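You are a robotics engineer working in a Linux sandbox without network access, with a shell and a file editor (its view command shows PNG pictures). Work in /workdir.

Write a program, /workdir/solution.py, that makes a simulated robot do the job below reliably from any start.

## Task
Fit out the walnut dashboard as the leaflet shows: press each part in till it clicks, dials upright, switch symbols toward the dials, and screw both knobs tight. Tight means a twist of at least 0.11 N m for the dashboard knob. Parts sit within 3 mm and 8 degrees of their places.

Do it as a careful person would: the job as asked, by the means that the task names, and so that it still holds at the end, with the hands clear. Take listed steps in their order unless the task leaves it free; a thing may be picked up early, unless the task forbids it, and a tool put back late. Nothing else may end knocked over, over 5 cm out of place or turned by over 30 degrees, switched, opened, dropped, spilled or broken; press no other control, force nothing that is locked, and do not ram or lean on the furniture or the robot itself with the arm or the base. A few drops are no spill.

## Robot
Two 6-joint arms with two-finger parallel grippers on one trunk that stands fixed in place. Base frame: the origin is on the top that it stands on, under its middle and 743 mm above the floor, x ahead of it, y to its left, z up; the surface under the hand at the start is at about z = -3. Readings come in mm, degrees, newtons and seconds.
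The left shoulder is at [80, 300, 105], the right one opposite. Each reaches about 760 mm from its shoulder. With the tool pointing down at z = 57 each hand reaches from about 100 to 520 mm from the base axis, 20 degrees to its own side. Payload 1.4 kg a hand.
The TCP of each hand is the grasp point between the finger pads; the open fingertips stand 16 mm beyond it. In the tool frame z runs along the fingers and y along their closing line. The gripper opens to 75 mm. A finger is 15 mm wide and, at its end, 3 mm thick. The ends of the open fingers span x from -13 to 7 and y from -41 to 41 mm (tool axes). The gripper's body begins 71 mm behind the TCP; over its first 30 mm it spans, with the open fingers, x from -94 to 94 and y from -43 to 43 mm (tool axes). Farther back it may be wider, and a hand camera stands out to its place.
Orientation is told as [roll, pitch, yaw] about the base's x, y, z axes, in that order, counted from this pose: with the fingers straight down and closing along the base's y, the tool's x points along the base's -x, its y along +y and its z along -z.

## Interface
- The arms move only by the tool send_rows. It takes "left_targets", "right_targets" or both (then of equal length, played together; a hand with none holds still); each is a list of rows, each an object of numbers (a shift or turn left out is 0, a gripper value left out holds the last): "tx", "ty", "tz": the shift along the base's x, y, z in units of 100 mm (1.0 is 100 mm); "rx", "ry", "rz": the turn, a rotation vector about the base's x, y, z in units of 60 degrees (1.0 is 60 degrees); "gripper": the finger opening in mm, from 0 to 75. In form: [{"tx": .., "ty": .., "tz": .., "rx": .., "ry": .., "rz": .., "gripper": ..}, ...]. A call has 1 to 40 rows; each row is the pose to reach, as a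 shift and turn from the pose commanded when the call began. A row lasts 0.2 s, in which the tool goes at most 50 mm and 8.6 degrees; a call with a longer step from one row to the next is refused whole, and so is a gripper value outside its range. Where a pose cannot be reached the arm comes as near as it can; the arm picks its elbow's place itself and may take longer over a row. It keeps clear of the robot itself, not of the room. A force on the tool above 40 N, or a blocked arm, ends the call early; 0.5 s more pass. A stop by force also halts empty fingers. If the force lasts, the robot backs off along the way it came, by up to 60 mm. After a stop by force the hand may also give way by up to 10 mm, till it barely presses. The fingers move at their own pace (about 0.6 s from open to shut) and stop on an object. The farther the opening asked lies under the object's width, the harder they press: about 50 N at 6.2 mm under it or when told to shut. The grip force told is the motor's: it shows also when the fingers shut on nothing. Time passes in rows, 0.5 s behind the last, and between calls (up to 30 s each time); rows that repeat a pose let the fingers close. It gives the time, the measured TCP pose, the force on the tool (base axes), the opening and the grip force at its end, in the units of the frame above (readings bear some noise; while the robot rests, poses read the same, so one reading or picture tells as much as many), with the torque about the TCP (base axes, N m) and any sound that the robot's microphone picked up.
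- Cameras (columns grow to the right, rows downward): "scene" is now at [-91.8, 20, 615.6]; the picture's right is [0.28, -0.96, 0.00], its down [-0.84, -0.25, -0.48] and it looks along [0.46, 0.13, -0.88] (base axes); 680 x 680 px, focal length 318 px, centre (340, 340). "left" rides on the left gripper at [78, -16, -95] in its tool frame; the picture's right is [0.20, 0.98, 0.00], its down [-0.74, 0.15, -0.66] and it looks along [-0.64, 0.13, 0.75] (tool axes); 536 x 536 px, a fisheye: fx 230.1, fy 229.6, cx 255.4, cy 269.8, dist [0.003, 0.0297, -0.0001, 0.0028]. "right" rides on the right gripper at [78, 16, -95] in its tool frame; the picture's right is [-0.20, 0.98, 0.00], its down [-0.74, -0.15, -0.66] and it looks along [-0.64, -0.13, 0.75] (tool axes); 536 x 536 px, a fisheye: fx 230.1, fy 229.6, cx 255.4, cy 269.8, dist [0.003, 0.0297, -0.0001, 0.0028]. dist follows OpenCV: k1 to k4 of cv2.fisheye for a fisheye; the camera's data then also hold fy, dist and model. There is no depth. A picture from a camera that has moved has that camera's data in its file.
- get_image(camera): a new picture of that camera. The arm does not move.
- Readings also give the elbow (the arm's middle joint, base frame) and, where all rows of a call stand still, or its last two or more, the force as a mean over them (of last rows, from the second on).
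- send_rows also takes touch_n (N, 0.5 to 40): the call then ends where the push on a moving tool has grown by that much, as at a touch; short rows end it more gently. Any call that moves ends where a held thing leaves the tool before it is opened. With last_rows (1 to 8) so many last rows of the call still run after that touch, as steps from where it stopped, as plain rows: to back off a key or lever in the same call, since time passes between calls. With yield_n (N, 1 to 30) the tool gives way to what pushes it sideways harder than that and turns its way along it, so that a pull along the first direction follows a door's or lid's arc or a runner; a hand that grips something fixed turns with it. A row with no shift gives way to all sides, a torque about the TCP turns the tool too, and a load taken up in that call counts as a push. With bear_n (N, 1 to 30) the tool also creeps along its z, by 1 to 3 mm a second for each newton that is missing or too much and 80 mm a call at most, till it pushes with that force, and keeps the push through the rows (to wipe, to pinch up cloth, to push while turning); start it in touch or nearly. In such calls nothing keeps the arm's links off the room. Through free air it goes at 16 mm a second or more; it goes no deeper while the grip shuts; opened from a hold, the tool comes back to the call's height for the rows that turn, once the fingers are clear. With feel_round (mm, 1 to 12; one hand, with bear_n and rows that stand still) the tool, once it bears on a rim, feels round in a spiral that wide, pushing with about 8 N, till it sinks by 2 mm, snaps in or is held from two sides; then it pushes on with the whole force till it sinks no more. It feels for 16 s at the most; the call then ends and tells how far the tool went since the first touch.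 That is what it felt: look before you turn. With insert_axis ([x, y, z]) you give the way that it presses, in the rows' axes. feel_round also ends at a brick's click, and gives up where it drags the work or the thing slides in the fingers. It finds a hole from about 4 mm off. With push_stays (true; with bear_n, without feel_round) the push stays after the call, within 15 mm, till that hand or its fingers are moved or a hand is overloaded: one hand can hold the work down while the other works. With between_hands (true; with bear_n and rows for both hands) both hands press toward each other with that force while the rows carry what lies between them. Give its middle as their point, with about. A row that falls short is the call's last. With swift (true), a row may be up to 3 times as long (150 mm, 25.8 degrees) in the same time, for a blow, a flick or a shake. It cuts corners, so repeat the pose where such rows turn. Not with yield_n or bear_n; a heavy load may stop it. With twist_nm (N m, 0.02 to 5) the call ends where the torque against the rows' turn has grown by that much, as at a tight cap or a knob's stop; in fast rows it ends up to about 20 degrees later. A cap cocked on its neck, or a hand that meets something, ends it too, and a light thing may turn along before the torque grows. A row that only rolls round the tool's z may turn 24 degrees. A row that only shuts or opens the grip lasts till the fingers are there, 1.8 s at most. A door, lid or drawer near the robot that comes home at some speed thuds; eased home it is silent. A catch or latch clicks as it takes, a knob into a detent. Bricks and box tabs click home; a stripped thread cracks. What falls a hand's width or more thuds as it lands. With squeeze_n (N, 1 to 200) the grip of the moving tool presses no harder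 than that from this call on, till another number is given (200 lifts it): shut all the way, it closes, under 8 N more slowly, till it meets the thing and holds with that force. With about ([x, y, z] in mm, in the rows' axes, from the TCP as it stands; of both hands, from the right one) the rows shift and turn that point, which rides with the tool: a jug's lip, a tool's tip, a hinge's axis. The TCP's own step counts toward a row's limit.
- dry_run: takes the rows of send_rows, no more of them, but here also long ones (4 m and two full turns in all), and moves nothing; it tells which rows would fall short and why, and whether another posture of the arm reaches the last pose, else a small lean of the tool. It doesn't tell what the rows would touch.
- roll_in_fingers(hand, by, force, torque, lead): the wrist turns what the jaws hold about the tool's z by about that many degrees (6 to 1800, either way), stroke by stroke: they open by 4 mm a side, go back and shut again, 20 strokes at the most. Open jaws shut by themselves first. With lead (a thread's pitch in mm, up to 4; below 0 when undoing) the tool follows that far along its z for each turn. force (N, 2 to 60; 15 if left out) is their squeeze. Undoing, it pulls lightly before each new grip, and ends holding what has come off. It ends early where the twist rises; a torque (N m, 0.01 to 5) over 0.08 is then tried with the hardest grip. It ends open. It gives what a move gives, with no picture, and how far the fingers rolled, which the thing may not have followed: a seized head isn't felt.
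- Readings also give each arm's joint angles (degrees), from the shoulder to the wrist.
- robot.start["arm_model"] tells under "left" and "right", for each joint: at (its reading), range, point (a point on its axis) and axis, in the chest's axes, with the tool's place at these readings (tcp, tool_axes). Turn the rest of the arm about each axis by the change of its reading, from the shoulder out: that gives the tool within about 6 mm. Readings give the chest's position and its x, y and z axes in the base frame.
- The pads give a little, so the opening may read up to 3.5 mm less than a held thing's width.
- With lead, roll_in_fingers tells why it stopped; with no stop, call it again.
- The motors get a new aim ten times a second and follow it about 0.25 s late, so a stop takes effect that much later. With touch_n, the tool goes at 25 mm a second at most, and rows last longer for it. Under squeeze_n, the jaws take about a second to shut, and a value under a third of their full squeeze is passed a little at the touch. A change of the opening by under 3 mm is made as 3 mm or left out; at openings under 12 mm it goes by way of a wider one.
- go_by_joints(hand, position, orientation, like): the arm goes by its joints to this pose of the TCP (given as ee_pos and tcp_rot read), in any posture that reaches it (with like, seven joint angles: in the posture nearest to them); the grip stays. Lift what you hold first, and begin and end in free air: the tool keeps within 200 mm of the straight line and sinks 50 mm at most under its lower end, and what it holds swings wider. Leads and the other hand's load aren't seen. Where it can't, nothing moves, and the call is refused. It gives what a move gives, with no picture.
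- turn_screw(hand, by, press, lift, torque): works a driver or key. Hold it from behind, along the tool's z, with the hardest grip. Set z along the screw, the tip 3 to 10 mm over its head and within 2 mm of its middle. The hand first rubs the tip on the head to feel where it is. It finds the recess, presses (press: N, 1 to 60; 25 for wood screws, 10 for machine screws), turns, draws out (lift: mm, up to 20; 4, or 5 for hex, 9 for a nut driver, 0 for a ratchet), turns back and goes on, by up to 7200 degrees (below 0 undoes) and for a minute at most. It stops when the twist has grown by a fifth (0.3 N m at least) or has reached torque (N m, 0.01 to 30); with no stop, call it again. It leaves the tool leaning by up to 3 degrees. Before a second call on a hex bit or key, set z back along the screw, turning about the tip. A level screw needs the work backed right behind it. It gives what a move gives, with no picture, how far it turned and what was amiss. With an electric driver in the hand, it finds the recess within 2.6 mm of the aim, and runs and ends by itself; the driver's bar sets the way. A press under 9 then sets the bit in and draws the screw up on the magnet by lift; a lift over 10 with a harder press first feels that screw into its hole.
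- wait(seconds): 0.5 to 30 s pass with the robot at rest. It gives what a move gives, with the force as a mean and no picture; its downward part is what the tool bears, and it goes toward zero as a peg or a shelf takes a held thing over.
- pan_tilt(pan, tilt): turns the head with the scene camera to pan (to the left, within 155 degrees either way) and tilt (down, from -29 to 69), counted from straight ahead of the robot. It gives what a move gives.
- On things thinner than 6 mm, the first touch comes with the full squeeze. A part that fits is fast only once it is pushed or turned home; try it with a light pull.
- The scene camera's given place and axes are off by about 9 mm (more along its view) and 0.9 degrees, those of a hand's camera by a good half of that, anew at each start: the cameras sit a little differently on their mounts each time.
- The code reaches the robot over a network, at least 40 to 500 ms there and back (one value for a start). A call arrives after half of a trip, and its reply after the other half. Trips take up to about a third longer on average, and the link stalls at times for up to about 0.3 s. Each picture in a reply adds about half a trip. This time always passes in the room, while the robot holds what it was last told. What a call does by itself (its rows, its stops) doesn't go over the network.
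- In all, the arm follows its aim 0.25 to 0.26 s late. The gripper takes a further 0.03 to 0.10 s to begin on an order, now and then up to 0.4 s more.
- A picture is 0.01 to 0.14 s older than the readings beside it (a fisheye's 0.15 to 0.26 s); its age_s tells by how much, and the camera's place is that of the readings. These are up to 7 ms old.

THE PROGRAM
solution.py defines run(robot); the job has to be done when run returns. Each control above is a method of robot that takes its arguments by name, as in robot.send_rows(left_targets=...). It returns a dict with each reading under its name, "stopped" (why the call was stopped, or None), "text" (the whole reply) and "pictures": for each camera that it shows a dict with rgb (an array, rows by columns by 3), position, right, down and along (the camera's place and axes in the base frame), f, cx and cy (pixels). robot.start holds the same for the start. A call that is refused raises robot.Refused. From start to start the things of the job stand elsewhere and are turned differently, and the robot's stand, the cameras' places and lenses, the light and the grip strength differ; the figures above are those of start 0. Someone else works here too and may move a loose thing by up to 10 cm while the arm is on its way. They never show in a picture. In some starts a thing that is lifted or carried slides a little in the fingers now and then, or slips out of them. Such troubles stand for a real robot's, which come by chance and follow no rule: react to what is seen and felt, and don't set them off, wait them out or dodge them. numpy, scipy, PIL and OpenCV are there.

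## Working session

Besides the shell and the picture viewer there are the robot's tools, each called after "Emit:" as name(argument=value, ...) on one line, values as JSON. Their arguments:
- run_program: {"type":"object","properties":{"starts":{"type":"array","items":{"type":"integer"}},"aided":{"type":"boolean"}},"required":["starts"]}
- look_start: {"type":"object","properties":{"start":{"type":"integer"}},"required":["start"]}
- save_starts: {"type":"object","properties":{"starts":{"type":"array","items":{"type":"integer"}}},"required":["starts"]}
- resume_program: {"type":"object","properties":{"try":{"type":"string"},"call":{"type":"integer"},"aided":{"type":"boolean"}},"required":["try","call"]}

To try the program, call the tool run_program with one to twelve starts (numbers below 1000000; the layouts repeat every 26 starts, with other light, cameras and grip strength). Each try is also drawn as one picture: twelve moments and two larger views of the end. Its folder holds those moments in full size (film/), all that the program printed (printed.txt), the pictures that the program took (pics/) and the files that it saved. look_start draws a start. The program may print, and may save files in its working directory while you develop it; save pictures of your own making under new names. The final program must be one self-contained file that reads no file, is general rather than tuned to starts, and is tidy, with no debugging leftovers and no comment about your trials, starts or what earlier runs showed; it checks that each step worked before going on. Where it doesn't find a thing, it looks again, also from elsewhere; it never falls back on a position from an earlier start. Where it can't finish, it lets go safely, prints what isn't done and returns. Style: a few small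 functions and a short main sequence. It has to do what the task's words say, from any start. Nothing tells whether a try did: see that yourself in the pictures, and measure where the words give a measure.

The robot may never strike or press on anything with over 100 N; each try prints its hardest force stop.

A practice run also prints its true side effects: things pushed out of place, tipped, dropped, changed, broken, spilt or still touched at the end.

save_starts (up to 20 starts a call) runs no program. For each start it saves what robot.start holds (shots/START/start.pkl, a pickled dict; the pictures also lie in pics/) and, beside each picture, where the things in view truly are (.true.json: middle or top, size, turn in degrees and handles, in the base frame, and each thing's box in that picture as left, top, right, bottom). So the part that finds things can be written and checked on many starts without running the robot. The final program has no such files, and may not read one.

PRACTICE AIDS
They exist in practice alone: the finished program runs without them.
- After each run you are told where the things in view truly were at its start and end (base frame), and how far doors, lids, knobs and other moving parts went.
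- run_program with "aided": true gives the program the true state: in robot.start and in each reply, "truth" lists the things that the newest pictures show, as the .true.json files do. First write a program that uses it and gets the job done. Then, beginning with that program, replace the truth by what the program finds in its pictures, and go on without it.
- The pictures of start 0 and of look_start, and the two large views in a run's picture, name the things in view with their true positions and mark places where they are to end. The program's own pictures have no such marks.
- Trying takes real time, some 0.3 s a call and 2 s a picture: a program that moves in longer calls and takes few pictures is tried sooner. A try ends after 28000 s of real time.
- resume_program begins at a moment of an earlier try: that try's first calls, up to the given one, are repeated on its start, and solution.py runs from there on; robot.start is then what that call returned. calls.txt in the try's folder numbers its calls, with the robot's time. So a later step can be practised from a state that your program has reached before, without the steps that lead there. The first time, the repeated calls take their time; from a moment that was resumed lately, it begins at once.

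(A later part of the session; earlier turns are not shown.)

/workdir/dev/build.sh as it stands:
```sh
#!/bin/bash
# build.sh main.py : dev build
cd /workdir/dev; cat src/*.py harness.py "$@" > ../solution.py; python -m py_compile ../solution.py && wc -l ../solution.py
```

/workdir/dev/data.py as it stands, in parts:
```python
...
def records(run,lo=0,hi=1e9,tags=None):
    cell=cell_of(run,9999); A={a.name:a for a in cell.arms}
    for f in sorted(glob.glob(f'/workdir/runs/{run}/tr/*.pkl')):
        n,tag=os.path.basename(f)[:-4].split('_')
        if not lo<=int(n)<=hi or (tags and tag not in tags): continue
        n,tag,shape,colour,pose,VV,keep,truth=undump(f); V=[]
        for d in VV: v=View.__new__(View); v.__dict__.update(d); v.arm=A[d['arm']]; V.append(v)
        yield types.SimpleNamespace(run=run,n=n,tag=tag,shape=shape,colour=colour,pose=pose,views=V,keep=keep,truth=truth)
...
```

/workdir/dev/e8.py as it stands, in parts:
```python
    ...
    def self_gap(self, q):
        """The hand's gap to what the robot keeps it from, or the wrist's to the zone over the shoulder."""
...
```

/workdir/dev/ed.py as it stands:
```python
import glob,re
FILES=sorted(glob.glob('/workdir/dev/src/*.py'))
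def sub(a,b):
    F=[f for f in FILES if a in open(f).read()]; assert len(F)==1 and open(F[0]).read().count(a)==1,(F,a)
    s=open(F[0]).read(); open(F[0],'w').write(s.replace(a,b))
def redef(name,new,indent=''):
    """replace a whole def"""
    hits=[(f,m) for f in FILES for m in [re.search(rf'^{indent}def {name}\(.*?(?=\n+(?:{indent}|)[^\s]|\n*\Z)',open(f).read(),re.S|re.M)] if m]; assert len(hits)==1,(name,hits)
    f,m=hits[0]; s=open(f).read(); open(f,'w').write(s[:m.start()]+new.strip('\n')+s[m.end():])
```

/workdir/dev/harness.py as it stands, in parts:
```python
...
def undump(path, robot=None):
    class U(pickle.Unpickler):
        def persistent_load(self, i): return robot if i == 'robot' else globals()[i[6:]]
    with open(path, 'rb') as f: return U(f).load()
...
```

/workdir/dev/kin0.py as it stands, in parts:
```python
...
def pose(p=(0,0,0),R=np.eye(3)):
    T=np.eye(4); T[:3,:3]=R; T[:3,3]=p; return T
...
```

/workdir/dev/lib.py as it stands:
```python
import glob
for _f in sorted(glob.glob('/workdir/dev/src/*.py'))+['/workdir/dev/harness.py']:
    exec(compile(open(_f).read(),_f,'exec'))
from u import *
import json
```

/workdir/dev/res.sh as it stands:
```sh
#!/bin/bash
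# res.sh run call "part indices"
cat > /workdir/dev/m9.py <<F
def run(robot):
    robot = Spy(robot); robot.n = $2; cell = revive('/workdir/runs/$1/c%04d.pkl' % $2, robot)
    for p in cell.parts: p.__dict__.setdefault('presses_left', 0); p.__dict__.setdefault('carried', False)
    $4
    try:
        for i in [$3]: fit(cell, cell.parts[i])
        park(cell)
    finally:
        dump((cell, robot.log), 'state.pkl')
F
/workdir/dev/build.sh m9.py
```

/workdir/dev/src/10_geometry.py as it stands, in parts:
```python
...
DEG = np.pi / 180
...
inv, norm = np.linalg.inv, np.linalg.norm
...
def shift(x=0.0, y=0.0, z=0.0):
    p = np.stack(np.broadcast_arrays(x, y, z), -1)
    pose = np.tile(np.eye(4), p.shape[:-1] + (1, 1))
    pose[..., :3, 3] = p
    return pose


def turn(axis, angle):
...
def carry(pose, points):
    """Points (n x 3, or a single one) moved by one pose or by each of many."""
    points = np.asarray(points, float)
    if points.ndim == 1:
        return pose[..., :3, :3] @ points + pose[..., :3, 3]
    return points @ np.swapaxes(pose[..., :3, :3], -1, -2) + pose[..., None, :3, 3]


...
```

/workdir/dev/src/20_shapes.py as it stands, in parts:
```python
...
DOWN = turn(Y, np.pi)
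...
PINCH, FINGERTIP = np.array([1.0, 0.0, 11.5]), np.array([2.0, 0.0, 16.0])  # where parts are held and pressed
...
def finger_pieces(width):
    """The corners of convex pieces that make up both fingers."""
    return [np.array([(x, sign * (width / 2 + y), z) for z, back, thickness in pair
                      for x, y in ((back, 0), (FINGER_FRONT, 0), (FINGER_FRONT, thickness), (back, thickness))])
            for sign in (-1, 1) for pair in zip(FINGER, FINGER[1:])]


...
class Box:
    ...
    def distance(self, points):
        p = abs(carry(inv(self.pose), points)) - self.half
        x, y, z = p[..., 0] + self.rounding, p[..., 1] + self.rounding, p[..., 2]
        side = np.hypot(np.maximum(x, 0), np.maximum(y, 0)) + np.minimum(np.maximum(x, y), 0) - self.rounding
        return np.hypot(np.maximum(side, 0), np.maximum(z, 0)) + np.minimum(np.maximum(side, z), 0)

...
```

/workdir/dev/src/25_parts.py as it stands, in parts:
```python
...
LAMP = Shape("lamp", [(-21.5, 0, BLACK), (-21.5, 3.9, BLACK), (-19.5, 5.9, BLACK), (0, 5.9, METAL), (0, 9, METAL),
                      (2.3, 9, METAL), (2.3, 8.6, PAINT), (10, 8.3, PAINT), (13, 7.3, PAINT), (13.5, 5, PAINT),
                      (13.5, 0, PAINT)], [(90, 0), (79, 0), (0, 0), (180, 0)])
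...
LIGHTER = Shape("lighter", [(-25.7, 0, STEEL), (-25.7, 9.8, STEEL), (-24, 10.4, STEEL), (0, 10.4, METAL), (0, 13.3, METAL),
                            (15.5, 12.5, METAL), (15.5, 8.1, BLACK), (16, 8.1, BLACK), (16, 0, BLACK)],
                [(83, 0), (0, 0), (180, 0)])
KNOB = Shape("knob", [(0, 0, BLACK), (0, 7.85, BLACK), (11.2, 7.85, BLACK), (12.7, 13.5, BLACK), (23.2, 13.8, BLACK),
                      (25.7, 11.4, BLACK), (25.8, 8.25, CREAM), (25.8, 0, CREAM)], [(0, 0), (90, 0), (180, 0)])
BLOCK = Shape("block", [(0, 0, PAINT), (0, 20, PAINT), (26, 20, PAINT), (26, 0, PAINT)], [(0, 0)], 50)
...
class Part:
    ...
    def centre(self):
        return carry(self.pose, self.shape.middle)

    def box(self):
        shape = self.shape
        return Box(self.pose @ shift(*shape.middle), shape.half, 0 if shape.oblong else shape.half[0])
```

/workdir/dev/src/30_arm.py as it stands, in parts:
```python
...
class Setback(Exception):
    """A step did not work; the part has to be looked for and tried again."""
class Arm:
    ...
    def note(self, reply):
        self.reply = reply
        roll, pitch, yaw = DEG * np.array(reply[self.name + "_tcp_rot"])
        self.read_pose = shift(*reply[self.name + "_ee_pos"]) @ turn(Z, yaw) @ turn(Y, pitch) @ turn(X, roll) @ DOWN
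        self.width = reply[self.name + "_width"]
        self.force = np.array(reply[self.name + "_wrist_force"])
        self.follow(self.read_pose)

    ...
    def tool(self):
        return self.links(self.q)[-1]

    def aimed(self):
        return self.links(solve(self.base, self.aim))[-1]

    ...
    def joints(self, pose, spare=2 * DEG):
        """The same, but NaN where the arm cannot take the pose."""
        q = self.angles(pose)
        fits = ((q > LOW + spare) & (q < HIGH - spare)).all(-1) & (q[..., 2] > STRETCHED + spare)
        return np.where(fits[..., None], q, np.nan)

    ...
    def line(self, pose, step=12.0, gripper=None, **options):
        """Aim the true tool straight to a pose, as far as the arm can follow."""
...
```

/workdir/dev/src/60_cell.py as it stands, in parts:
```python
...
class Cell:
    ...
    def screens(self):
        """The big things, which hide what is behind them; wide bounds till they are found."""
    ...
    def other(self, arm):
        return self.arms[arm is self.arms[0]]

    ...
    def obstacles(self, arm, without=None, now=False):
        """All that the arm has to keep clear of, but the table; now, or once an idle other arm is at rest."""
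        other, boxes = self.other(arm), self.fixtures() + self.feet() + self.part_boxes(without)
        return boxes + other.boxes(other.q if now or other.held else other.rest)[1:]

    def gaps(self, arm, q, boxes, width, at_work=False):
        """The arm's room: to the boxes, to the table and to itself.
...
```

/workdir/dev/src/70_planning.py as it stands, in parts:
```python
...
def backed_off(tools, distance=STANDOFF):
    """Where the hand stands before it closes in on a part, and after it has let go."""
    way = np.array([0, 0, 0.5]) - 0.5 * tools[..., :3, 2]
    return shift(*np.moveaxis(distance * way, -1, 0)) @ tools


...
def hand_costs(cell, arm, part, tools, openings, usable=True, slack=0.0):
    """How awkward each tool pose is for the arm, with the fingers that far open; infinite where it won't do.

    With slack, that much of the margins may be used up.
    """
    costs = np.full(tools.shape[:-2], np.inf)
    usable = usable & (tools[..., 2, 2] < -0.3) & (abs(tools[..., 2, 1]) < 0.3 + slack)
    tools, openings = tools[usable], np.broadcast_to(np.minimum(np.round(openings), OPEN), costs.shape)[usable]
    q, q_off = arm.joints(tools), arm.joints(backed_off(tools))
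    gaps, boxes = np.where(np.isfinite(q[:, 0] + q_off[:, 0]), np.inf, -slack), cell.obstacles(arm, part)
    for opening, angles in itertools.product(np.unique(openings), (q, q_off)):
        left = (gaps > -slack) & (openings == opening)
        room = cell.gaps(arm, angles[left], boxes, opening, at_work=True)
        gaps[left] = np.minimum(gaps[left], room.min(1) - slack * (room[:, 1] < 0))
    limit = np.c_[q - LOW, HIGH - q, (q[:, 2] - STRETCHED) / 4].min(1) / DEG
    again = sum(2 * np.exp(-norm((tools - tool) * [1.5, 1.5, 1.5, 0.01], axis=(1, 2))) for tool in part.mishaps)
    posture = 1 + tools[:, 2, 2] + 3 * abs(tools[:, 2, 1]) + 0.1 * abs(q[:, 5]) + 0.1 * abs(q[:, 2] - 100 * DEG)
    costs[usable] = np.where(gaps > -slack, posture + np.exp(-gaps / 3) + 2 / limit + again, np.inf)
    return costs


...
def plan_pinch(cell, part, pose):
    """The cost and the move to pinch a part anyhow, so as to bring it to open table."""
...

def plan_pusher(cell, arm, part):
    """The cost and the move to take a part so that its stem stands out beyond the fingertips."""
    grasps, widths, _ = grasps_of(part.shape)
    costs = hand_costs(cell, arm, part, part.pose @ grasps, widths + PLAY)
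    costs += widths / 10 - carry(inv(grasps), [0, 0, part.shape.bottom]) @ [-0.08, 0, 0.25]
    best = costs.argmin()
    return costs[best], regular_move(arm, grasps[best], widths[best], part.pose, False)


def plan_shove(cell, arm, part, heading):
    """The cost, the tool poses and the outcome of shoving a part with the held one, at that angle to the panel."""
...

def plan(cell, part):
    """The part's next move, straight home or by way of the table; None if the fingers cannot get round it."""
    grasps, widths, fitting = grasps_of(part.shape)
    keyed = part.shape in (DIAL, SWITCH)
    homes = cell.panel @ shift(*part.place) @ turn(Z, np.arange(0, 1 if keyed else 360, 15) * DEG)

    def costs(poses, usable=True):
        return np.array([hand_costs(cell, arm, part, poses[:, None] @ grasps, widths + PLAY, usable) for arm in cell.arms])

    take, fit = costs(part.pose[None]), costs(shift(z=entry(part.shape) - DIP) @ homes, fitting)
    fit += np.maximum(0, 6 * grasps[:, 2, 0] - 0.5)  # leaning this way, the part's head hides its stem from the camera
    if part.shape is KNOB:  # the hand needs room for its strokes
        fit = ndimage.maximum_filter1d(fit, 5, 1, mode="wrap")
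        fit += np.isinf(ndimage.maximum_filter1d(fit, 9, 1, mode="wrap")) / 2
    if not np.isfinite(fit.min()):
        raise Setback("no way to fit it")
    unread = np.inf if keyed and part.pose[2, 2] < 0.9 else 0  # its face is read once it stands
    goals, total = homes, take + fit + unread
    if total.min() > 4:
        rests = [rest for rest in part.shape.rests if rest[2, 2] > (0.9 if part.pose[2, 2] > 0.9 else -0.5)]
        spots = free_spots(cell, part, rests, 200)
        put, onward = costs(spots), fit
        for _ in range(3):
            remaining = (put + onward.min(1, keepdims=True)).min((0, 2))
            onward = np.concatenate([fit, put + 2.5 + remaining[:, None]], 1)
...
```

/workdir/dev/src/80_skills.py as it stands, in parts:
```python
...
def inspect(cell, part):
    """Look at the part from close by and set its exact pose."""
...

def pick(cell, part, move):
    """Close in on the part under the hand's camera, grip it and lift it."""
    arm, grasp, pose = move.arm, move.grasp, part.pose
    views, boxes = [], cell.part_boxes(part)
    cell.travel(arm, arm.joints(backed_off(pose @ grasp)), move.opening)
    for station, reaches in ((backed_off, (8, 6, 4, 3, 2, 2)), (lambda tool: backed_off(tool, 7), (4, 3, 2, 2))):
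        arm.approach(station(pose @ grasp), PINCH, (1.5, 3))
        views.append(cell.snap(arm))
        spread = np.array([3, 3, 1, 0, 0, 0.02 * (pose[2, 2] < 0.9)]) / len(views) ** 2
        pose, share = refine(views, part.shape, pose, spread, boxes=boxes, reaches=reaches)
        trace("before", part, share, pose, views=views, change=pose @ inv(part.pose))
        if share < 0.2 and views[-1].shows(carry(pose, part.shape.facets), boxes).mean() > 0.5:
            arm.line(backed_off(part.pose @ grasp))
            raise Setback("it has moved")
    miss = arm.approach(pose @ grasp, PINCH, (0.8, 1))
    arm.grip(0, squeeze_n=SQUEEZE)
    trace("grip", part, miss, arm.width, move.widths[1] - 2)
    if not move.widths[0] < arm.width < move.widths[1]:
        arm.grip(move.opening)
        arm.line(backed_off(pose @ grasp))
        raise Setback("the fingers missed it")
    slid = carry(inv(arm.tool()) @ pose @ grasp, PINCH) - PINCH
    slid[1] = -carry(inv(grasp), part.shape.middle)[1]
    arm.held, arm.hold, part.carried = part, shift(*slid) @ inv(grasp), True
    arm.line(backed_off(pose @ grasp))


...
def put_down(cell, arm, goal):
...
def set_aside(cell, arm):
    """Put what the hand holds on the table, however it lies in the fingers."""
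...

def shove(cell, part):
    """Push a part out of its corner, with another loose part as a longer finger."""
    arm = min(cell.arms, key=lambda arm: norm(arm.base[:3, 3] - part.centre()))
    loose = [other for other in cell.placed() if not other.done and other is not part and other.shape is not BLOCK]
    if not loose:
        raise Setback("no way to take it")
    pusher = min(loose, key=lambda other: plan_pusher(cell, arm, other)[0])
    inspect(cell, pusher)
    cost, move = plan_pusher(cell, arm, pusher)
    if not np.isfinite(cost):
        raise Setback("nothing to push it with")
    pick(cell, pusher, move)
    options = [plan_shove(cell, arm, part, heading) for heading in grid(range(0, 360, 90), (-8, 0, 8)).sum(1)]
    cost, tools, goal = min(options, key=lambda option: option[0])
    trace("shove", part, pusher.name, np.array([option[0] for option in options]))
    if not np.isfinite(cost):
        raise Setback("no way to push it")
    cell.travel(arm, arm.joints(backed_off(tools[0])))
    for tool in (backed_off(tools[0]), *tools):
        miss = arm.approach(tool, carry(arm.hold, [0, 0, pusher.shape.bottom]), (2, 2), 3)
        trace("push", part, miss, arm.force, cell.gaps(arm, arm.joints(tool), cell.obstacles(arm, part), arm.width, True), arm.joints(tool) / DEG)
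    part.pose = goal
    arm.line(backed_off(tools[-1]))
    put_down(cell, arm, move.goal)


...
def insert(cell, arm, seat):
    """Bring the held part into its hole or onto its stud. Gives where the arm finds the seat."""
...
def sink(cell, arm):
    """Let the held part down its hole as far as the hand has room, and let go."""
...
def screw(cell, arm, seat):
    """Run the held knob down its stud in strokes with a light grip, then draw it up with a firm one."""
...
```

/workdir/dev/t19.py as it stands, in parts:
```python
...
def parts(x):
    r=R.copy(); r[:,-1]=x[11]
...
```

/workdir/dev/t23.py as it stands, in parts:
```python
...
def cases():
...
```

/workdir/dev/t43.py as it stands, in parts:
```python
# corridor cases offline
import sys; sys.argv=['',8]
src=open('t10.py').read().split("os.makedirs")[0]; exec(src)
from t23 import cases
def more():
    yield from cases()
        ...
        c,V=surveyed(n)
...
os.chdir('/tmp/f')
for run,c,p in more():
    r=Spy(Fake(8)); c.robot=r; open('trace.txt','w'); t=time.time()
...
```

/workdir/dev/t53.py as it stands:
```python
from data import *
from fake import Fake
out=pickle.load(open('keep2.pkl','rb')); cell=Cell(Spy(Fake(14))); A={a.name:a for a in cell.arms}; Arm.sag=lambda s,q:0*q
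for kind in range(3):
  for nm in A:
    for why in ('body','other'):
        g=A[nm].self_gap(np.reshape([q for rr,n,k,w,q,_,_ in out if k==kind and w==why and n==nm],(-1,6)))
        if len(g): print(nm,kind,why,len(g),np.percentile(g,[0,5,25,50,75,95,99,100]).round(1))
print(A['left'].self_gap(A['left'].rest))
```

```bash
cd /workdir/dev; sed -i "s/''',4)/''','    ')/" e8.py; cat >> e8.py <<'E'
sub("room.min(1) - slack * (room[:, 1] < 0))","room.min(1) - slack * (room[:, 1:].min(1) < 0))")
E
python e8.py; python t53.py 2>&1 | tail; cat t23.py; cat > t44.py <<'E'
from t23 import *
for run,c,p in cases():
    p.mishaps=[]; print(run,p.name,p.centre(),carry(inv(c.panel),p.centre()),'pinch',plan_pinch(c,p,p.pose)[0])
    if p.name!=sys.argv[1]: continue
    for a in c.arms:
      a.held=c.parts[14]; a.width=26
      for pitch in (-30,0,30):
        a.hold=inv(shift(z=7)@turn(Y,pitch*DEG)@DOWN@shift(*-PINCH))
        for h in (0,180):
            cost,T,goal=plan_shove(c,a,p,h)
            if T is None: print(pitch,h,'blocked'); continue
            print(a.name,pitch,h,round(cost,1),hand_costs(c,a,p,T,26,True,20),*c.gaps(a,a.joints(T),c.obstacles(a,p),26,True)[:,::2].round(),(a.joints(T[1])/DEG).round())
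      a.held=None
E
time python t44.py "red switch" 2>&1 | tail -40
```

```text
left 0 body 345 [-13.4  -6.3  -4.5  -3.4  -2.6   0.1   2.3   3.2]
right 0 body 1918 [-10.3  -6.6  -4.5  -3.6  -2.8  -0.5   2.1   4.7]
left 1 body 233 [-13.7  -6.8  -4.6  -3.5  -2.6  -0.6   2.1   4.1]
right 1 body 742 [-17.4  -7.5  -5.   -3.7  -2.6  -0.1   1.5   5.7]
left 2 body 119 [-6.8 -4.9 -3.4 -2.7 -1.9 -1.  -0.1  8.1]
left 2 other 155 [-10.   -9.3  -7.5  -5.4  -1.9   1.2   7.6  21.5]
right 2 body 30 [-5.5 -4.9 -4.  -3.3 -2.3  0.   1.9  2.3]
right 2 other 39 [-10.8  -9.3  -8.1  -7.1  -2.9  -0.5   0.6   0.7]
57.0
from data import *
def cases():
    for run,n,name in (('016_start16',1055,'yellow switch'),('016_start17',882,'red switch')):
        c=cell_of(run,n); p=[x for x in c.parts if x.name==name][0]
        p.pose=list(records(run,n,n+5,['inspect']))[-1].pose; yield run,c,p
    c,V=surveyed(8)
    for p in c.parts[:6]: p.pose=c.panel@shift(*p.place)
    l=c.parts[8]; l.pose=shift(163,-310,c.table)@turn(Z,.78)@LAMP.rests[0]
    yield '8',c,l
    for p in c.parts[:10]: p.pose=c.panel@shift(*p.place)
    yield '8',c,c.parts[10]
def open_boxes(c,arm,p):
    B=c.obstacles(arm,p)[1:]
    return B+[Box(c.panel@shift(z=-6),(235,95,6),20),Box(c.panel@shift(z=-36),(235,70,36))]+[Box(c.panel@shift(s*229,0,-36),(8,90,36)) for s in(-1,1)]
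def G(c,arm,p,T,w,B):
    q=arm.joints(T); ok=np.isfinite(q[:,0]); g=np.full((len(T),4),-99.)
    g[ok,:3]=c.gaps(arm,q[ok],B,w,True)
    o=c.other(arm); hand=hand_balls(w,arm.side); P=carry(chain(arm.base,q[ok])[6],hand[:,:3]); rl=chain(o.base,o.rest)
    up=Box(rl[1]@shift(z=UPPER_ARM / 2), (45, 47, UPPER_ARM / 2 + 45), 30); foot=Box(o.base@shift(z=-92), (43, 112, 50), 15)
    g[ok,3]=99
    return g
if __name__=='__main__':
  rng=np.random.default_rng(0)
  for run,c,p in cases():
    N=40000
    for arm in c.arms:
        B=c.obstacles(arm,p)
        for mode in ('pinch','tip'):
            spin,pitch,roll=rng.uniform([0,-70,-30 if mode=='pinch' else -60],[360,70,30 if mode=='pinch' else 60],(N,3)).T*DEG
            R=turn(Z,spin)@turn(Y,pitch)@turn(X,roll)@DOWN
            if mode=='pinch':
                T=shift(*p.centre())@shift(z=rng.uniform(0,7,N))@R@shift(*-PINCH)
                across=carry(inv(T)@p.pose,p.shape.edges[::5])[...,1]; W=4*np.ceil(abs(across).max(1)/2+1.5)
            else: T=shift(*p.centre())@R@shift(*-FINGERTIP); W=np.zeros(N)
            g=np.zeros((N,4))
            for w in np.unique(W): g[W==w]=G(c,arm,p,T[W==w],w,B)
            m=np.minimum(g[:,[0,2,3]].min(1),np.where(g[:,1]>0,99,-99)); i=m.argmax()
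            print(run,p.name,arm.name,mode,[(m>t).sum() for t in(-6,-3,0,4,8)],g[i].round(),'w',W[i],'spin,pitch,roll',(np.array([spin[i],pitch[i],roll[i]])/DEG).round(),'z',T[i,:3,2],(arm.joints(T[i])/DEG).round())
016_start16 yellow switch [ 139.29 -259.43    8.3 ] [  77.66 -168.6   -60.36] pinch 4.911500906455304
016_start17 red switch [ 153.04 -302.81    6.99] [ 103.52 -119.79  -60.36] pinch 120.89954190355243
left -30 0 inf [inf inf inf] [  4. -18.] [-32. -34.] [-58. -51.] [-88.  40.  79.  12. -11.  38.]
left -30 180 inf [inf inf inf] [60. nan] [60. nan] [60. nan] [nan nan nan nan nan nan]
left 0 0 inf [inf inf inf] [60. nan] [60. nan] [60. nan] [nan nan nan nan nan nan]
left 0 180 inf [inf inf inf] [60. nan] [60. nan] [60. nan] [nan nan nan nan nan nan]
left 30 0 inf [inf inf inf] [60. nan] [60. nan] [60. nan] [nan nan nan nan nan nan]
left 30 180 inf [inf inf inf] [-27. -63.] [-31. -63.] [-17. -57.] [-85.  43.  76.  12.  -8.  13.]
right -30 0 27.6 [1.5 2.  2.3] [ 4. 15.] [1. 3.] [0. 0.] [ 39. -32. 145.  68.  24.  43.]
right -30 180 9.0 [4.6  3.39 4.72] [-3.  0.] [-2.  2.] [-4.  2.] [ 19. -31. 145.  68.  21.  36.]
right 0 0 26.6 [1.05 1.39 1.46] [1. 6.] [1. 1.] [1. 1.] [ 11. -30. 143.  68.   6.  30.]
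right 0 180 4.9 [1.74 1.75 1.61] [1. 1.] [0. 2.] [-0.  8.] [  6. -31. 144.  69.  11.  30.]
right 30 0 26.9 [1.22 1.55 1.86] [ 3. 13.] [4. 5.] [2. 2.] [ 24. -21. 141.  72.  11.  31.]
right 30 180 6.2 [2.57 2.22 2.49] [-0.  0.] [0. 5.] [-1. 11.] [ 16. -20. 142.  73.  14.  32.]
8 blue lamp [ 163.   -310.      6.53] [ 128.25 -119.5   -63.  ] pinch inf
8 blue switch [ 158.82 -386.72    9.27] [ 204.94 -114.64  -60.26] pinch 4.6317638032949
real	0m57.991s
user	1m11.446s
sys	0m1.886s
```

```bash
cd /workdir/dev; cat > e9.py <<'E'
from ed import *
sub('''    gaps, boxes = np.where(np.isfinite(q[:, 0] + q_off[:, 0]), np.inf, -slack), cell.obstacles(arm, part)
''','''    gaps, boxes = np.where(np.isfinite(q[:, 0] + q_off[:, 0]), np.inf, -slack), cell.obstacles(arm, part)
    barred = np.zeros(len(q))
''')
sub('''room.min(1) - slack * (room[:, 1:].min(1) < 0))
''','''room.min(1) - slack * (room[:, 1] < 0))
        barred[left] += np.maximum(0, -room[:, 2])
''')
sub("posture + np.exp(-gaps / 3) + 2 / limit + again","posture + np.exp(-gaps / 3) + 3 * barred + 2 / limit + again")
sub('''if not other.done and other is not part and other.shape is not BLOCK]''','''if not other.done and other is not part and other.shape.bottom < 0]''')
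sub('''    part.pose = goal
    arm.line(backed_off(tools[-1]))
''','''    part.pose = shift(*-miss[:2]) @ goal
    arm.line(backed_off(arm.aimed()))
''')
E
python e9.py; time python t43.py 2>&1 | cut -c1-200 | tail -70; ./res.sh 016_start17 883 11
```

```text
016_start16 yellow switch [ 139.29 -259.43    8.3 ]
9 pinch yellow switch 5.00 right
29 plan yellow switch right 4.54 33.60 40 -43 [69.8 -576. 15.1] tilt 0
47 plan yellow switch right 0.34 24.80 4 4 [256.9 -275.5 62.1] tilt 0
 7 s
016_start17 red switch [ 153.04 -302.81    6.99]
9 pinch red switch 43.74 right
21 shove red switch chrome lighter [19.9 29.1 inf inf inf inf inf 9.2 inf inf inf inf]
23 push red switch [0. -0. -0.] [0.1 -0.6 -0.3] [12.4 62.8 8.3] [4.9 -23.2 136.7 79.8 18.1 35.2]
24 push red switch [-0.2 -0.4 -0. ] [0.1 -0.6 -0.3] [-3.1 29. -0.3] [2.6 -22.1 144. 70.8 18.5 32.8]
25 push red switch [0.1 0.4 0. ] [0.1 -0.6 -0.3] [-3.7 32. 1.7] [10.5 -20.2 142.4 71.7 12.6 27.3]
26 push red switch [-0. -0. -0.] [0.1 -0.6 -0.3] [-2.7 34.8 5.1] [18. -15.1 139.4 72. 7. 21.9]
39 pinch red switch 6.24 right
60 plan red switch left 7.15 33.60 8 8 [105.3 107.9 7. ] tilt 84
80 plan red switch right 4.54 33.60 48 -35 [102.6 -495.1 13.7] tilt 0
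100 plan red switch right 0.38 24.80 0 0 [231.2 -206.9 60.7] tilt 0
 49 s
8 blue lamp [ 163.   -310.      6.53]
9 pinch blue lamp 63.04 right
21 shove blue lamp chrome lighter [28.5 inf inf inf inf inf inf 9.3 inf inf inf inf]
23 push blue lamp [0. -0. -0.] [0.1 -0.6 -0.3] [13.9 58.5 3.2] [-11.4 -30.3 138.3 75.2 9.1 27.7]
24 push blue lamp [-0.2 -0.4 -0. ] [0.1 -0.6 -0.3] [-3.7 23.7 -0.4] [-12.6 -29.3 145.8 66.5 9.2 26.5]
25 push blue lamp [0.1 0.4 0. ] [0.1 -0.6 -0.3] [-3.6 25.9 -0.4] [-4.2 -27.4 145. 67.3 5.2 22.9]
26 push blue lamp [-0. 0. -0.] [0.1 -0.6 -0.3] [-4.5 27.7 1.3] [4.5 -23.2 143.3 67.3 1.3 19.6]
39 pinch blue lamp 4.97 right
60 plan blue lamp left 4.35 18.00 39 -39 [188.3 163.6 15. ] tilt 0
79 plan blue lamp right 0.52 18.00 20 20 [285.9 -245.7 65.5] tilt 0
 57 s
8 blue switch [ 158.82 -386.72    9.27]
9 pinch blue switch 4.52 right
30 plan blue switch left 7.11 33.60 4 4 [236.5 188.1 9.2] tilt 84
51 plan blue switch left 3.97 33.60 -35 48 [110.1 -114.2 15.9] tilt 0
70 plan blue switch right 0.38 33.60 0 0 [251. -140.9 62.9] tilt 0
 10 s
5 blue switch [ 179.87 -331.99    9.79]
9 plan blue switch right 7.35 33.60 -7 -7 [143.2 -3.2 9.7] tilt 84
30 plan blue switch right 4.72 33.60 48 -35 [184.4 -80.4 16.5] tilt 0
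48 plan blue switch right 0.61 33.60 4 4 [271.3 -4.7 63.5] tilt 0
 4 s
7 chrome lighter [ 170.63 -325.87   11.93]
9 pinch chrome lighter 2.79 right
30 plan chrome lighter right 5.79 26.60 34 -47 [217.1 -698.3 20.2] tilt 0
49 plan chrome lighter right 0.38 26.60 12 12 [309.7 -383.5 66.5] tilt 0
 21 s
10 white switch [ 158.5  -266.29   11.54]
9 plan white switch left 4.56 33.60 40 -43 [56.9 583.3 18.2] tilt 0
29 plan white switch left 0.29 24.80 4 4 [245.3 296.1 65.2] tilt 0
 2 s
1721 ../solution.py
real	2m34.266s
user	3m7.276s
sys	0m4.517s
```

```bash
cd /workdir/dev; cat > e10.py <<'E'
from ed import *
redef('plan_pusher','@@@'); sub('@@@\n\n\n','')
sub('''def plan(cell, part):
    """The part's next move, straight home or by way of the table; None if the fingers cannot get round it."""
''','''def plan(cell, part, wielder=None):
    """The part's next move, straight home or by way of the table; None if the fingers cannot get round it.

    With a wielder, home is that arm's hand, the stem straight out beyond the fingertips.
    """
''')
sub('''    if not np.isfinite(fit.min()):
        raise Setback("no way to fit it")
''','''    if wielder:
        homes = part.pose[None]
        fit = np.where([[fitting & (arm is wielder)] for arm in cell.arms], 12 * abs(grasps[:, 2, 0]) + widths / 50, np.inf)
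    if not np.isfinite(fit.min()):
        raise Setback("no way to fit it")
''')
sub('''def shove(cell, part):''','''def fetch(cell, part, move):
    """Make the move. True if the part is then in the hand, False if it has been put down to be taken anew."""
    pick(cell, part, move)
    if move.goal is None:
        set_aside(cell, move.arm)
    elif not move.home:
        put_down(cell, move.arm, move.goal)
    return move.home


def shove(cell, part):''')
sub('''    pusher = min(loose, key=lambda other: plan_pusher(cell, arm, other)[0])
    inspect(cell, pusher)
    cost, move = plan_pusher(cell, arm, pusher)
    if not np.isfinite(cost):
        raise Setback("nothing to push it with")
    pick(cell, pusher, move)
''','''    pusher = max(loose, key=lambda other: (other.shape is LIGHTER, other.shape is LAMP))
    inspect(cell, pusher)
    move = plan(cell, pusher, arm)
    if move is None:
        raise Setback("nothing to push it with")
    if not fetch(cell, pusher, move):
        return
''')
sub('''    pick(cell, part, move)
    if move.goal is None:
        return set_aside(cell, move.arm)
    if not move.home:
        return put_down(cell, move.arm, move.goal)
    seat = insert(cell, move.arm, move.goal)
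    return screw(cell, move.arm, seat) if part.shape is KNOB else sink(cell, move.arm)
''','''    if fetch(cell, part, move):
        seat = insert(cell, move.arm, move.goal)
        return screw(cell, move.arm, seat) if part.shape is KNOB else sink(cell, move.arm)
''')
E
python e10.py; sed -i 's/^for run,c,p in more():/for run,c,p in list(more())[1:3]:/' t43.py; time python t43.py 2>&1 | cut -c1-200 | tail -70; ./res.sh 016_start17 883 11
```

```text
016_start17 red switch [ 153.04 -302.81    6.99]
9 pinch red switch 43.74 right
13 plan chrome lighter right 4.29 26.60 -35 48 [-35.5 -661.6 16.2] tilt 0
33 pinch red switch 41.45 right
35 plan chrome lighter right 0.72 26.60 0 0 [-35.5 -661.6 16.2] tilt 0
43 shove red switch chrome lighter [22.8 23. inf inf inf inf inf 5.5 5.9 inf inf inf]
45 push red switch [0. -0. -0.] [0.1 -0.6 -0.3] [15. 72. 5.7] [-5.9 -31.8 136.2 77.4 13.1 33.5]
46 push red switch [-0.1 -0.4 -0. ] [0.1 -0.6 -0.3] [0.3 37.6 2.9] [-7.8 -31.3 143.9 68.7 13.1 31.5]
47 push red switch [0.1 0.4 0. ] [0.1 -0.6 -0.3] [-0. 38.2 1. ] [2.3 -30.4 143.5 69.3 9.7 29.5]
48 push red switch [-0. -0. -0.] [0.1 -0.6 -0.3] [-0.6 38.7 5.3] [12.1 -27.4 142.2 68.8 6.3 27.4]
62 pinch red switch 6.33 right
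83 plan red switch left 7.12 33.60 16 16 [205.7 203. 7. ] tilt 84
103 plan red switch left 4.10 33.60 -35 48 [112.4 31.8 13.7] tilt 0
121 plan red switch right 0.47 33.60 4 4 [231.2 -206.9 60.7] tilt 0
 65 s
8 blue lamp [ 285.9  -245.74   65.53]
7 plan blue lamp right 1.28 18.00 0 0 [285.9 -245.7 65.5] tilt 0
 1 s
1725 ../solution.py
real	1m7.557s
user	1m19.690s
sys	0m1.138s
```

Emit:
resume_program(try="016_start17", call=883, aided=true)

```text
start 17: the program ran to its end; ended at 2336 s after 257 calls; force stops 1, the hardest at 45 N; side effects: none; picture: runs/021_start17/film.png
truly, at the start (base frame, mm): oil dial gauge middle [278.0, 116.0, 16.0], turned 0.0 degrees; water dial gauge middle [34.0, 128.0, 16.0], turned -168.0 degrees; fuel dial gauge middle [427.0, 130.0, 16.0], turned 112.0 degrees; amps dial gauge middle [214.0, 309.0, 16.0], turned 28.0 degrees; air vent middle [550.0, 32.0, 16.0], turned 72.0 degrees; air vent middle [437.0, -133.0, 16.0], turned -140.0 degrees; lights switch middle [240.0, -504.0, 6.0], turned 67.0 degrees; wipers switch middle [473.0, -601.0, 6.0], turned 55.0 degrees; hazard switch middle [150.0, -300.0, 6.0], turned 52.0 degrees; fan switch middle [166.0, -659.0, 6.0], turned 177.0 degrees; fog switch middle [305.0, -670.0, 6.0], turned 67.0 degrees; green warning lamp middle [35.0, -423.0, 3.0], turned -142.0 degrees; red warning lamp middle [97.0, -458.0, 3.0], turned -85.0 degrees; blue warning lamp middle [441.0, -227.0, 3.0], turned -39.0 degrees; cigar lighter middle [89.0, -658.0, 7.0], turned 16.0 degrees; dashboard knob middle [153.0, -529.0, 7.0], turned -126.0 degrees
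truly, at the end (base frame, mm): oil dial gauge middle [347.0, -102.0, 54.0], turned -96.0 degrees; water dial gauge middle [339.0, -177.0, 54.0], turned -96.0 degrees; fuel dial gauge middle [331.0, -253.0, 54.0], turned -95.0 degrees; amps dial gauge middle [323.0, -328.0, 54.0], turned -95.0 degrees; air vent middle [356.0, -26.0, 54.0], turned 66.0 degrees; air vent middle [315.0, -404.0, 54.0], turned -177.0 degrees; lights switch middle [241.0, -104.0, 61.0], turned -96.0 degrees; wipers switch middle [235.0, -154.0, 61.0], turned -96.0 degrees; hazard switch middle [230.0, -204.0, 61.0], turned -96.0 degrees; fan switch middle [166.0, -659.0, 6.0], turned 177.0 degrees; fog switch middle [305.0, -670.0, 6.0], turned 67.0 degrees; green warning lamp middle [282.0, -159.0, 64.0], turned -119.0 degrees; red warning lamp middle [277.0, -209.0, 64.0], turned -112.0 degrees; blue warning lamp middle [271.0, -258.0, 64.0], turned -175.0 degrees; cigar lighter middle [151.0, 25.0, 15.0], turned -78.0 degrees; dashboard knob middle [153.0, -529.0, 7.0], turned -126.0 degrees
```

```bash
cd /workdir; ls runs | tail -2; grep -v register runs/021*/trace.txt | cut -c1-230
```

```text
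020_start15
021_start17
883 ==== red switch
885 inspect red switch 0.68 [153. -303. 7.] tilt 84
887 inspect red switch 0.65 [152.9 -302.9 7. ] tilt 84
887 pinch red switch 40.08 right
889 inspect chrome lighter 0.60 [89.2 -657.1 7.9] tilt 83
891 inspect chrome lighter 0.53 [89.5 -657.6 7.9] tilt 83
891 plan chrome lighter right 4.32 26.60 -30 52 [157.2 27.1 16.2] tilt 0
894 before chrome lighter 0.46 [89.5 -655.4 7.9] tilt 83 moved [0.1 2.2 -0.1] [-0. 0. -0.]
897 before chrome lighter 0.44 [89.7 -655.4 7.8] tilt 83 moved [0.2 2.2 -0.1] [-0. 0. -0.]
899 grip chrome lighter [-0.1 -0.8 0.5] 26.00 26.60
908 put chrome lighter 2.19 [-0.7 0.2 2.6]
912 inspect red switch 0.72 [153.2 -303.8 7. ] tilt 84
914 inspect red switch 0.70 [152.5 -303.5 7. ] tilt 84
914 pinch red switch 38.92 right
917 inspect chrome lighter 0.71 [155. 25.3 16.2] tilt 0
917 plan chrome lighter right 0.68 26.60 0 0 [155. 25.3 16.2] tilt 0
922 before chrome lighter 0.78 [155.7 26.2 16.2] tilt 0 moved [0.7 1. -0. ] [0. 0. 0.]
924 before chrome lighter 0.74 [155.9 26.4 16.2] tilt 0 moved [0.8 1.2 0. ] [0. 0. 0.]
929 grip chrome lighter [0.7 -0.4 0.3] 26.00 26.60
930 shove red switch chrome lighter [23.5 20.8 inf inf inf inf inf 5.8 5.7 inf inf inf]
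932 push red switch [0.2 0. 0.5] [-0.1 -1.2 -0.6] [7.4 70.3 7.3] [1.9 -36.7 138.4 76.1 16.7 35.9]
935 ! send_rows None right hand out of reach, approached as far as the arm can: row 1 (row 1: the arm would meet the robot's body; short by 5.0 mm and 1.0 degrees)
936 ! send_rows None right hand out of reach, approached as far as the arm can: row 1 (row 1: the arm would meet the robot's body; short by 5.0 mm and 1.0 degrees)
936 push red switch [-0.1 -1.6 -9.2] [-3.1 3.6 17.2] [-1.7 36.2 0.1] [-0.7 -36.4 146.1 67.3 16.5 33.1]
937 push red switch [1.6 23.2 -10.5] [-3.8 -2.6 28.3] [-0.4 37.7 0.7] [-1.6 -32. 144. 67.9 7.6 27.7]
938 ! send_rows stopped in row 7 (right hand): the force on the tool passed its limit at 45 N (the readings are from after the stop); the commanded pose is now the measured one stopped in row 7 (right hand): the force on the tool 
938 push red switch [6.8 56.1 -17.1] [-0.5 -0.4 1.6] [-2.2 38.5 3.1] [-1.7 -25.6 142.1 68.1 -0.8 23.5]
949 put chrome lighter 0.08 [-1.1 -0.3 0.3]
953 inspect red switch 0.70 [152.6 -303. 7. ] tilt 84
955 inspect red switch 0.68 [152.7 -302.9 7. ] tilt 84
955 pinch red switch 42.14 right
958 inspect chrome lighter 0.77 [154.3 24.1 16.2] tilt 0
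958 plan chrome lighter right 0.68 26.60 0 0 [154.3 24.1 16.2] tilt 0
963 before chrome lighter 0.78 [154.8 24.9 16.2] tilt 0 moved [0.5 0.8 0. ] [0. 0. 0.]
965 before chrome lighter 0.76 [154.8 24.9 16.2] tilt 0 moved [0.5 0.8 0.1] [0. 0. 0.]
970 grip chrome lighter [0.3 -0.6 0.7] 25.90 26.60
971 shove red switch chrome lighter [21.7 26.6 inf inf inf inf inf 5.8 5.4 inf inf inf]
973 push red switch [-0.1 0.9 0.9] [0. 1.3 0. ] [8.2 69.9 9. ] [8.9 -34.6 138.1 77.6 20.2 39.4]
975 ! send_rows None right hand out of reach, approached as far as the arm can: row 1 (row 1: the arm would meet the robot's body; short by 5.0 mm and 0.0 degrees)
976 ! send_rows None right hand out of reach, approached as far as the arm can: row 1 (row 1: the arm would meet the robot's body; short by 4.0 mm and 0.0 degrees)
977 ! send_rows None right hand out of reach, approached as far as the arm can: row 1 (row 1: the arm would meet the robot's body; short by 5.0 mm and 0.0 degrees)
977 push red switch [0.6 -1.5 -7.8] [0.2 3.4 8.6] [-0.3 36.1 1. ] [5.9 -34.4 145.8 68.6 20.1 36.2]
981 push red switch [7.2 2.7 2.2] [-4.1 -1.7 3.6] [-0.6 36.9 1.2] [13.4 -32.1 144.5 69.4 15.3 32.3]
985 push red switch [-1.8 -2.9 0.8] [-2.8 -1.9 1.3] [-0.1 37.5 6.8] [21. -27.6 142.6 69.2 10.8 28.5]
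995 put chrome lighter -0.32 [-0.4 -0.3 -0. ]
999 inspect red switch 0.74 [163.1 -254.8 7. ] tilt 84
1001 inspect red switch 0.68 [162.8 -254.6 7. ] tilt 84
1001 pinch red switch 6.74 right
1004 inspect chrome lighter 0.69 [153.2 22.1 16.2] tilt 0
1004 plan chrome lighter right 0.67 26.60 0 0 [153.2 22.1 16.2] tilt 0
1008 before chrome lighter 0.78 [154.1 23.6 16.3] tilt 0 moved [1. 1.6 0.1] [0. 0. 0.]
1010 before chrome lighter 0.76 [154.2 23.7 16.3] tilt 0 moved [1. 1.6 0.1] [0. 0. 0.]
1018 grip chrome lighter [-1. -0.9 -0.1] 25.90 26.60
1019 shove red switch chrome lighter [19.7 19.5 inf inf inf inf inf 4.1 3.9 inf inf inf]
1021 push red switch [0.2 0.4 0.4] [-0.1 0.8 1.1] [9.3 67.4 11. ] [39.8 -32.9 138.3 77.5 22.2 41.6]
1022 ! send_rows None right hand out of reach, approached as far as the arm can: row 5 (row 5: the arm would meet the robot's body; short by 4.0 mm and 0.0 degrees)
1023 ! send_rows None right hand out of reach, approached as far as the arm can: row 1 (row 1: the arm would meet the robot's body; short by 3.0 mm and 0.0 degrees)
1025 push red switch [1.2 -1.2 -4.3] [0.5 0.3 0. ] [2. 33.9 2.2] [36.7 -32.6 145.9 68.2 22.1 38.2]
1027 push red switch [-0.4 0.3 1. ] [0.4 -0.4 -0.9] [6.8 34.6 5.8] [42.5 -29.9 144.1 67.3 19.4 39.4]
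1028 push red switch [-0.1 0.2 -1.1] [0.3 -1.4 -1.5] [10.3 35.3 13.7] [47. -26.9 142.2 65.6 16.7 39.5]
1038 put chrome lighter -0.42 [-0.7 0.6 -0.2]
1042 inspect red switch 0.76 [167.4 -209.2 7. ] tilt 84
1044 inspect red switch 0.73 [167.5 -209.4 7. ] tilt 84
1044 pinch red switch 4.44 left
1048 before red switch 0.92 [168.5 -211. 7. ] tilt 84 moved [1. -1.6 -0. ] [0. 0. -0.2]
1050 before red switch 0.92 [168.5 -211. 7. ] tilt 84 moved [1. -1.6 -0. ] [0. 0. -0.2]
1052 grip red switch [0.2 0.4 -0.7] 37.80 73.00
1061 put red switch 0.05 [0.6 0.6 0.3]
1065 inspect red switch 0.74 [352.1 291.9 7. ] tilt 84
1067 inspect red switch 0.77 [352.4 291.8 7. ] tilt 84
1067 plan red switch left 4.17 33.60 -35 48 [148.5 88.3 13.7] tilt 0
1070 before red switch 0.86 [352. 292.4 6.4] tilt 84 moved [-0.3 0.7 -0.6] [0. -0. 0.]
1073 before red switch 0.87 [352. 292.2 6.3] tilt 84 moved [-0.4 0.5 -0.7] [0. -0. 0.]
1081 grip red switch [0.7 0.7 0.4] 33.10 33.60
1089 put red switch -0.11 [-0.1 -1.2 0. ]
1093 inspect red switch 0.79 [148.4 86.8 13.7] tilt 0
1093 facing red switch 5.83 [148.4 86.8 13.7] tilt 0
1093 plan red switch right 0.50 24.80 4 4 [231.2 -206.9 60.7] tilt 0
1097 before red switch 0.87 [148.6 88.7 13.7] tilt 0 moved [0.2 1.9 -0.1] [0. 0. -0.]
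1100 before red switch 0.89 [148.5 88.8 13.7] tilt 0 moved [0.1 2. -0.1] [0. 0. -0.]
1108 grip red switch [0.6 0.9 2. ] 24.20 24.80
1111 watch 158 0.84 [5.1 221.1 116.8] 0.88
1115 hold red switch 0.85 [229.9 -207.3 96.2] tilt 1 moved [0.8 0.1 -1. ] [0. -1.3 0.1]
1118 hold red switch 0.84 [230.9 -207.3 92.5] tilt 1 moved [0.2 0.1 -0.5] [0. -0.3 0. ]
1124 peck red switch 0 [-0.1 0.2 0.5] -9.46 [0.1 0.3 -9.5]
1126 hold red switch 0.87 [231.9 -207.3 76.3] tilt 2 moved [-0.3 -0.2 -0. ] [-0. -2.4 0. ]
1126 dipped 0.36 0.46 -9.50
1129 sink red switch 13 11 0.77
1138 ! send_rows None heard: snap
1138 press red switch right 0.47 1 [0.2 -0.7 -1.5] 19.16 [-1.9 -0.6 17.8]
```

```bash
cd /workdir/dev; cat path.py; cat > t54.py <<'E'
from data import *
cell,log=undump('/workdir/runs/021_start17/state.pkl'); a=cell.arms[1]; p=cell.parts[11]; p.pose=list(records('021_start17',913,915,['inspect']))[-1].pose
hold=inv(shift(z=7)@DOWN@shift(*-PINCH)); stem=carry(hold,LIGHTER.edges)
for n,name,k,r in log:
    if name=='send_rows' and (931<=n<=940 or 972<=n<=986):
        a.note(r); T=a.tool(); S=carry(T,stem); F=np.vstack([np.concatenate([np.linspace(x[i],x[i+4],12) for i in range(4)]) for x in finger_pieces(a.width)])
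        print(n,carry(T@hold,[0,0,LIGHTER.bottom]).round(1),a.force,'stem-switch',p.box().distance(S).min().round(1),'stem-panel',[b.distance(S).min().round(1) for b in cell.screens()[:2]],'finger-panel',cell.screens()[0].distance(carry(T,F)).min().round(1),'self',a.self_gap(a.q).round(1),r['right_wrist_torque'],a.width)
print(cell.table, carry(p.pose,p.shape.edges).max(0))
E
python t54.py 2>&1 | tail -32 | sed 's/np.float64//g'
```

```text
# path.py run arm lo hi : true pinch path
from data import *
cell,log=undump(f'/workdir/runs/{sys.argv[1]}/state.pkl'); a=[x for x in cell.arms if x.name==sys.argv[2]][0]; lo,hi=map(int,sys.argv[3:5]); P0=None; off=np.array([0,0,float(sys.argv[5]) if len(sys.argv)>5 else 0])
for n,name,k,r in log[lo-8:hi]:
    if name!='get_image': a.note(r)
    if n<lo: continue
    if name!='send_rows' or a.name+'_targets' not in k: print(n,name); continue
    T=a.tool(); P0=T if P0 is None else P0; row=k[a.name+'_targets'][-1]
    print(n,len(k[a.name+'_targets']),'cmd',(100*np.array([row[x] for x in('tx','ty','tz')])).round(1),(60*np.array([row[x] for x in('rx','ry','rz')])).round(1),'at',(carry(T,PINCH+off)-carry(P0,PINCH+off)).round(1),(rotvec(T,P0)/DEG).round(1),'F',a.force,r[a.name+'_wrist_torque'][2],a.width)
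print(P0[:3].round(2).tolist())
931 [ 151.4 -341.1   44.6] [ 0.5 -0.1 -1.1] stem-switch 21.2 stem-panel [(12.4), (38.2)] finger-panel 14.2 self 8.3 [0.01, -0.02, 0.0] 26.0
932 [ 152.3 -338.1   43.9] [-0.1 -1.2 -0.6] stem-switch 19.9 stem-panel [(11.9), (37.4)] finger-panel 13.5 self 6.8 [0.0, 0.02, 0.0] 26.0
933 [ 154.  -341.8   19.8] [-2.9  3.8 15.5] stem-switch 3.2 stem-panel [(9.7), (14.7)] finger-panel -0.7 self 3.5 [0.01, -0.59, 0.07] 26.0
934 [ 154.3 -341.8   19.5] [-2.1  3.9 17.2] stem-switch 3.1 stem-panel [(9.4), (14.3)] finger-panel -0.8 self 3.6 [0.0, -0.55, 0.09] 26.0
935 [ 154.3 -341.8   19.5] [-2.9  3.4 17.7] stem-switch 3.1 stem-panel [(9.4), (14.3)] finger-panel -0.8 self 3.6 [0.03, -0.56, 0.08] 26.0
936 [ 154.3 -341.8   19.5] [-3.1  3.6 17.2] stem-switch 3.1 stem-panel [(9.4), (14.3)] finger-panel -0.8 self 3.6 [0.05, -0.6, 0.08] 26.0
937 [ 151.6 -339.4   19.3] [-3.8 -2.6 28.3] stem-switch 1.7 stem-panel [(11.1), (15.6)] finger-panel -0.3 self 0.8 [0.17, -0.98, -0.05] 25.9
938 [ 145.5 -345.3   24.6] [-0.5 -0.4  1.6] stem-switch 10.3 stem-panel [(14.5), (22.6)] finger-panel 2.3 self -3.0 [-0.05, 0.04, 0.0] 26.0
939 [ 146.7 -334.3   53.5] [ 0.2 -1.2 -0.9] stem-switch 30.1 stem-panel [(17.4), (47.9)] finger-panel 21.4 self 15.1 [-0.04, 0.0, -0.03] 26.0
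972 [ 151.7 -335.5   47.1] [-0.4  0.6  0.9] stem-switch 22.5 stem-panel [(12.6), (40.3)] finger-panel 15.6 self 8.7 [-0.02, 0.05, 0.01] 25.9
973 [ 151.8 -337.9   44.5] [0.  1.3 0. ] stem-switch 20.0 stem-panel [(12.3), (37.7)] finger-panel 13.8 self 9.3 [0.05, -0.01, -0.01] 25.9
974 [ 152.7 -341.7   19.4] [-1.3  3.2  9.1] stem-switch 3.0 stem-panel [(11.1), (15.0)] finger-panel -0.3 self 3.1 [-0.01, -0.33, 0.07] 25.9
975 [ 152.7 -341.7   19.4] [-1.6  3.4  9.3] stem-switch 3.0 stem-panel [(11.1), (15.0)] finger-panel -0.3 self 3.1 [0.05, -0.3, 0.09] 25.9
976 [ 152.7 -341.7   19.4] [-1.5  3.1  8.9] stem-switch 3.0 stem-panel [(11.1), (15.0)] finger-panel -0.3 self 3.1 [0.02, -0.32, 0.05] 25.9
977 [ 152.7 -341.7   19.4] [0.2 3.4 8.6] stem-switch 3.0 stem-panel [(11.1), (15.0)] finger-panel -0.3 self 3.1 [0.03, -0.26, 0.06] 25.9
978 [ 145.3 -324.5    9.4] [-1.6 -0.4  5.3] stem-switch -8.0 stem-panel [(19.6), (17.6)] finger-panel 0.5 self -0.7 [0.02, -0.22, -0.02] 25.9
979 [ 145.2 -320.9    8.9] [-1.7 -2.3  3.5] stem-switch -10.6 stem-panel [(20.0), (18.0)] finger-panel 0.3 self -1.9 [0.11, -0.18, -0.06] 25.9
980 [ 145.2 -319.2    8.7] [-1.9 -2.4  4.3] stem-switch -11.8 stem-panel [(20.1), (18.1)] finger-panel 0.2 self -2.3 [0.12, -0.32, -0.06] 25.9
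981 [ 145.1 -318.7    8.6] [-4.1 -1.7  3.6] stem-switch -12.1 stem-panel [(20.2), (18.3)] finger-panel 0.1 self -2.0 [0.07, -0.27, -0.03] 25.9
982 [ 150.8 -285.6    8.4] [-3.3 -2.2  2.6] stem-switch -8.8 stem-panel [(17.4), (15.9)] finger-panel 0.8 self 5.9 [0.04, -0.18, -0.03] 25.9
983 [ 152.6 -284.8    9.1] [-2.1 -1.4  1.9] stem-switch -8.2 stem-panel [(15.9), (14.5)] finger-panel 0.7 self 6.9 [0.06, -0.15, -0.04] 25.9
984 [ 152.8 -285.3    9.3] [-3.1 -0.9  2.8] stem-switch -8.2 stem-panel [(15.7), (14.3)] finger-panel 0.5 self 7.3 [0.06, -0.23, 0.06] 25.9
985 [ 153.1 -285.8    9.2] [-2.8 -1.9  1.3] stem-switch -8.3 stem-panel [(15.4), (13.9)] finger-panel 0.4 self 7.5 [0.11, -0.11, 0.01] 25.9
986 [ 166.5 -276.3   41.2] [ 1.   0.2 -0.7] stem-switch 23.1 stem-panel [(4.2), (33.8)] finger-panel 11.6 self 16.9 [0.0, -0.01, 0.01] 25.9
-4.651065712727046 [ 175.19 -279.93   20.84]
```

```bash
cd /workdir/dev; cat > t55.py <<'E'
from data import *
for f in sorted(glob.glob('/workdir/runs/016_*/state.pkl')):
    cell,log=undump(f); F=[]
    for (n,name,k,r),nxt in zip(log,log[1:]):
        if name=='send_rows' and nxt[1]=='get_image':
            a='left' if 'left_targets' in k else 'right'; F.append(norm(r[a+'_wrist_force']))
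    print(f[14:26],len(F),np.percentile(F,[50,90,97,99,100]).round(1))
E
python t55.py 2>&1 | tail
```

```text
016_start16/ 173 [1.2 1.9 2.2 2.8 4.8]
016_start17/ 202 [1.2 2.1 2.6 3.  9.3]
016_start18/ 216 [1.1 2.1 2.8 4.5 6.2]
016_start19/ 218 [1.2 2.  2.7 3.8 7.1]
016_start20/ 307 [ 1.2  2.3  3.3  7.2 21.3]
016_start21/ 236 [1.2 2.1 3.2 5.6 7.2]
016_start22/ 198 [1.1 1.9 2.3 2.6 4.9]
016_start23/ 245 [1.1 2.  2.6 3.3 7.1]
```

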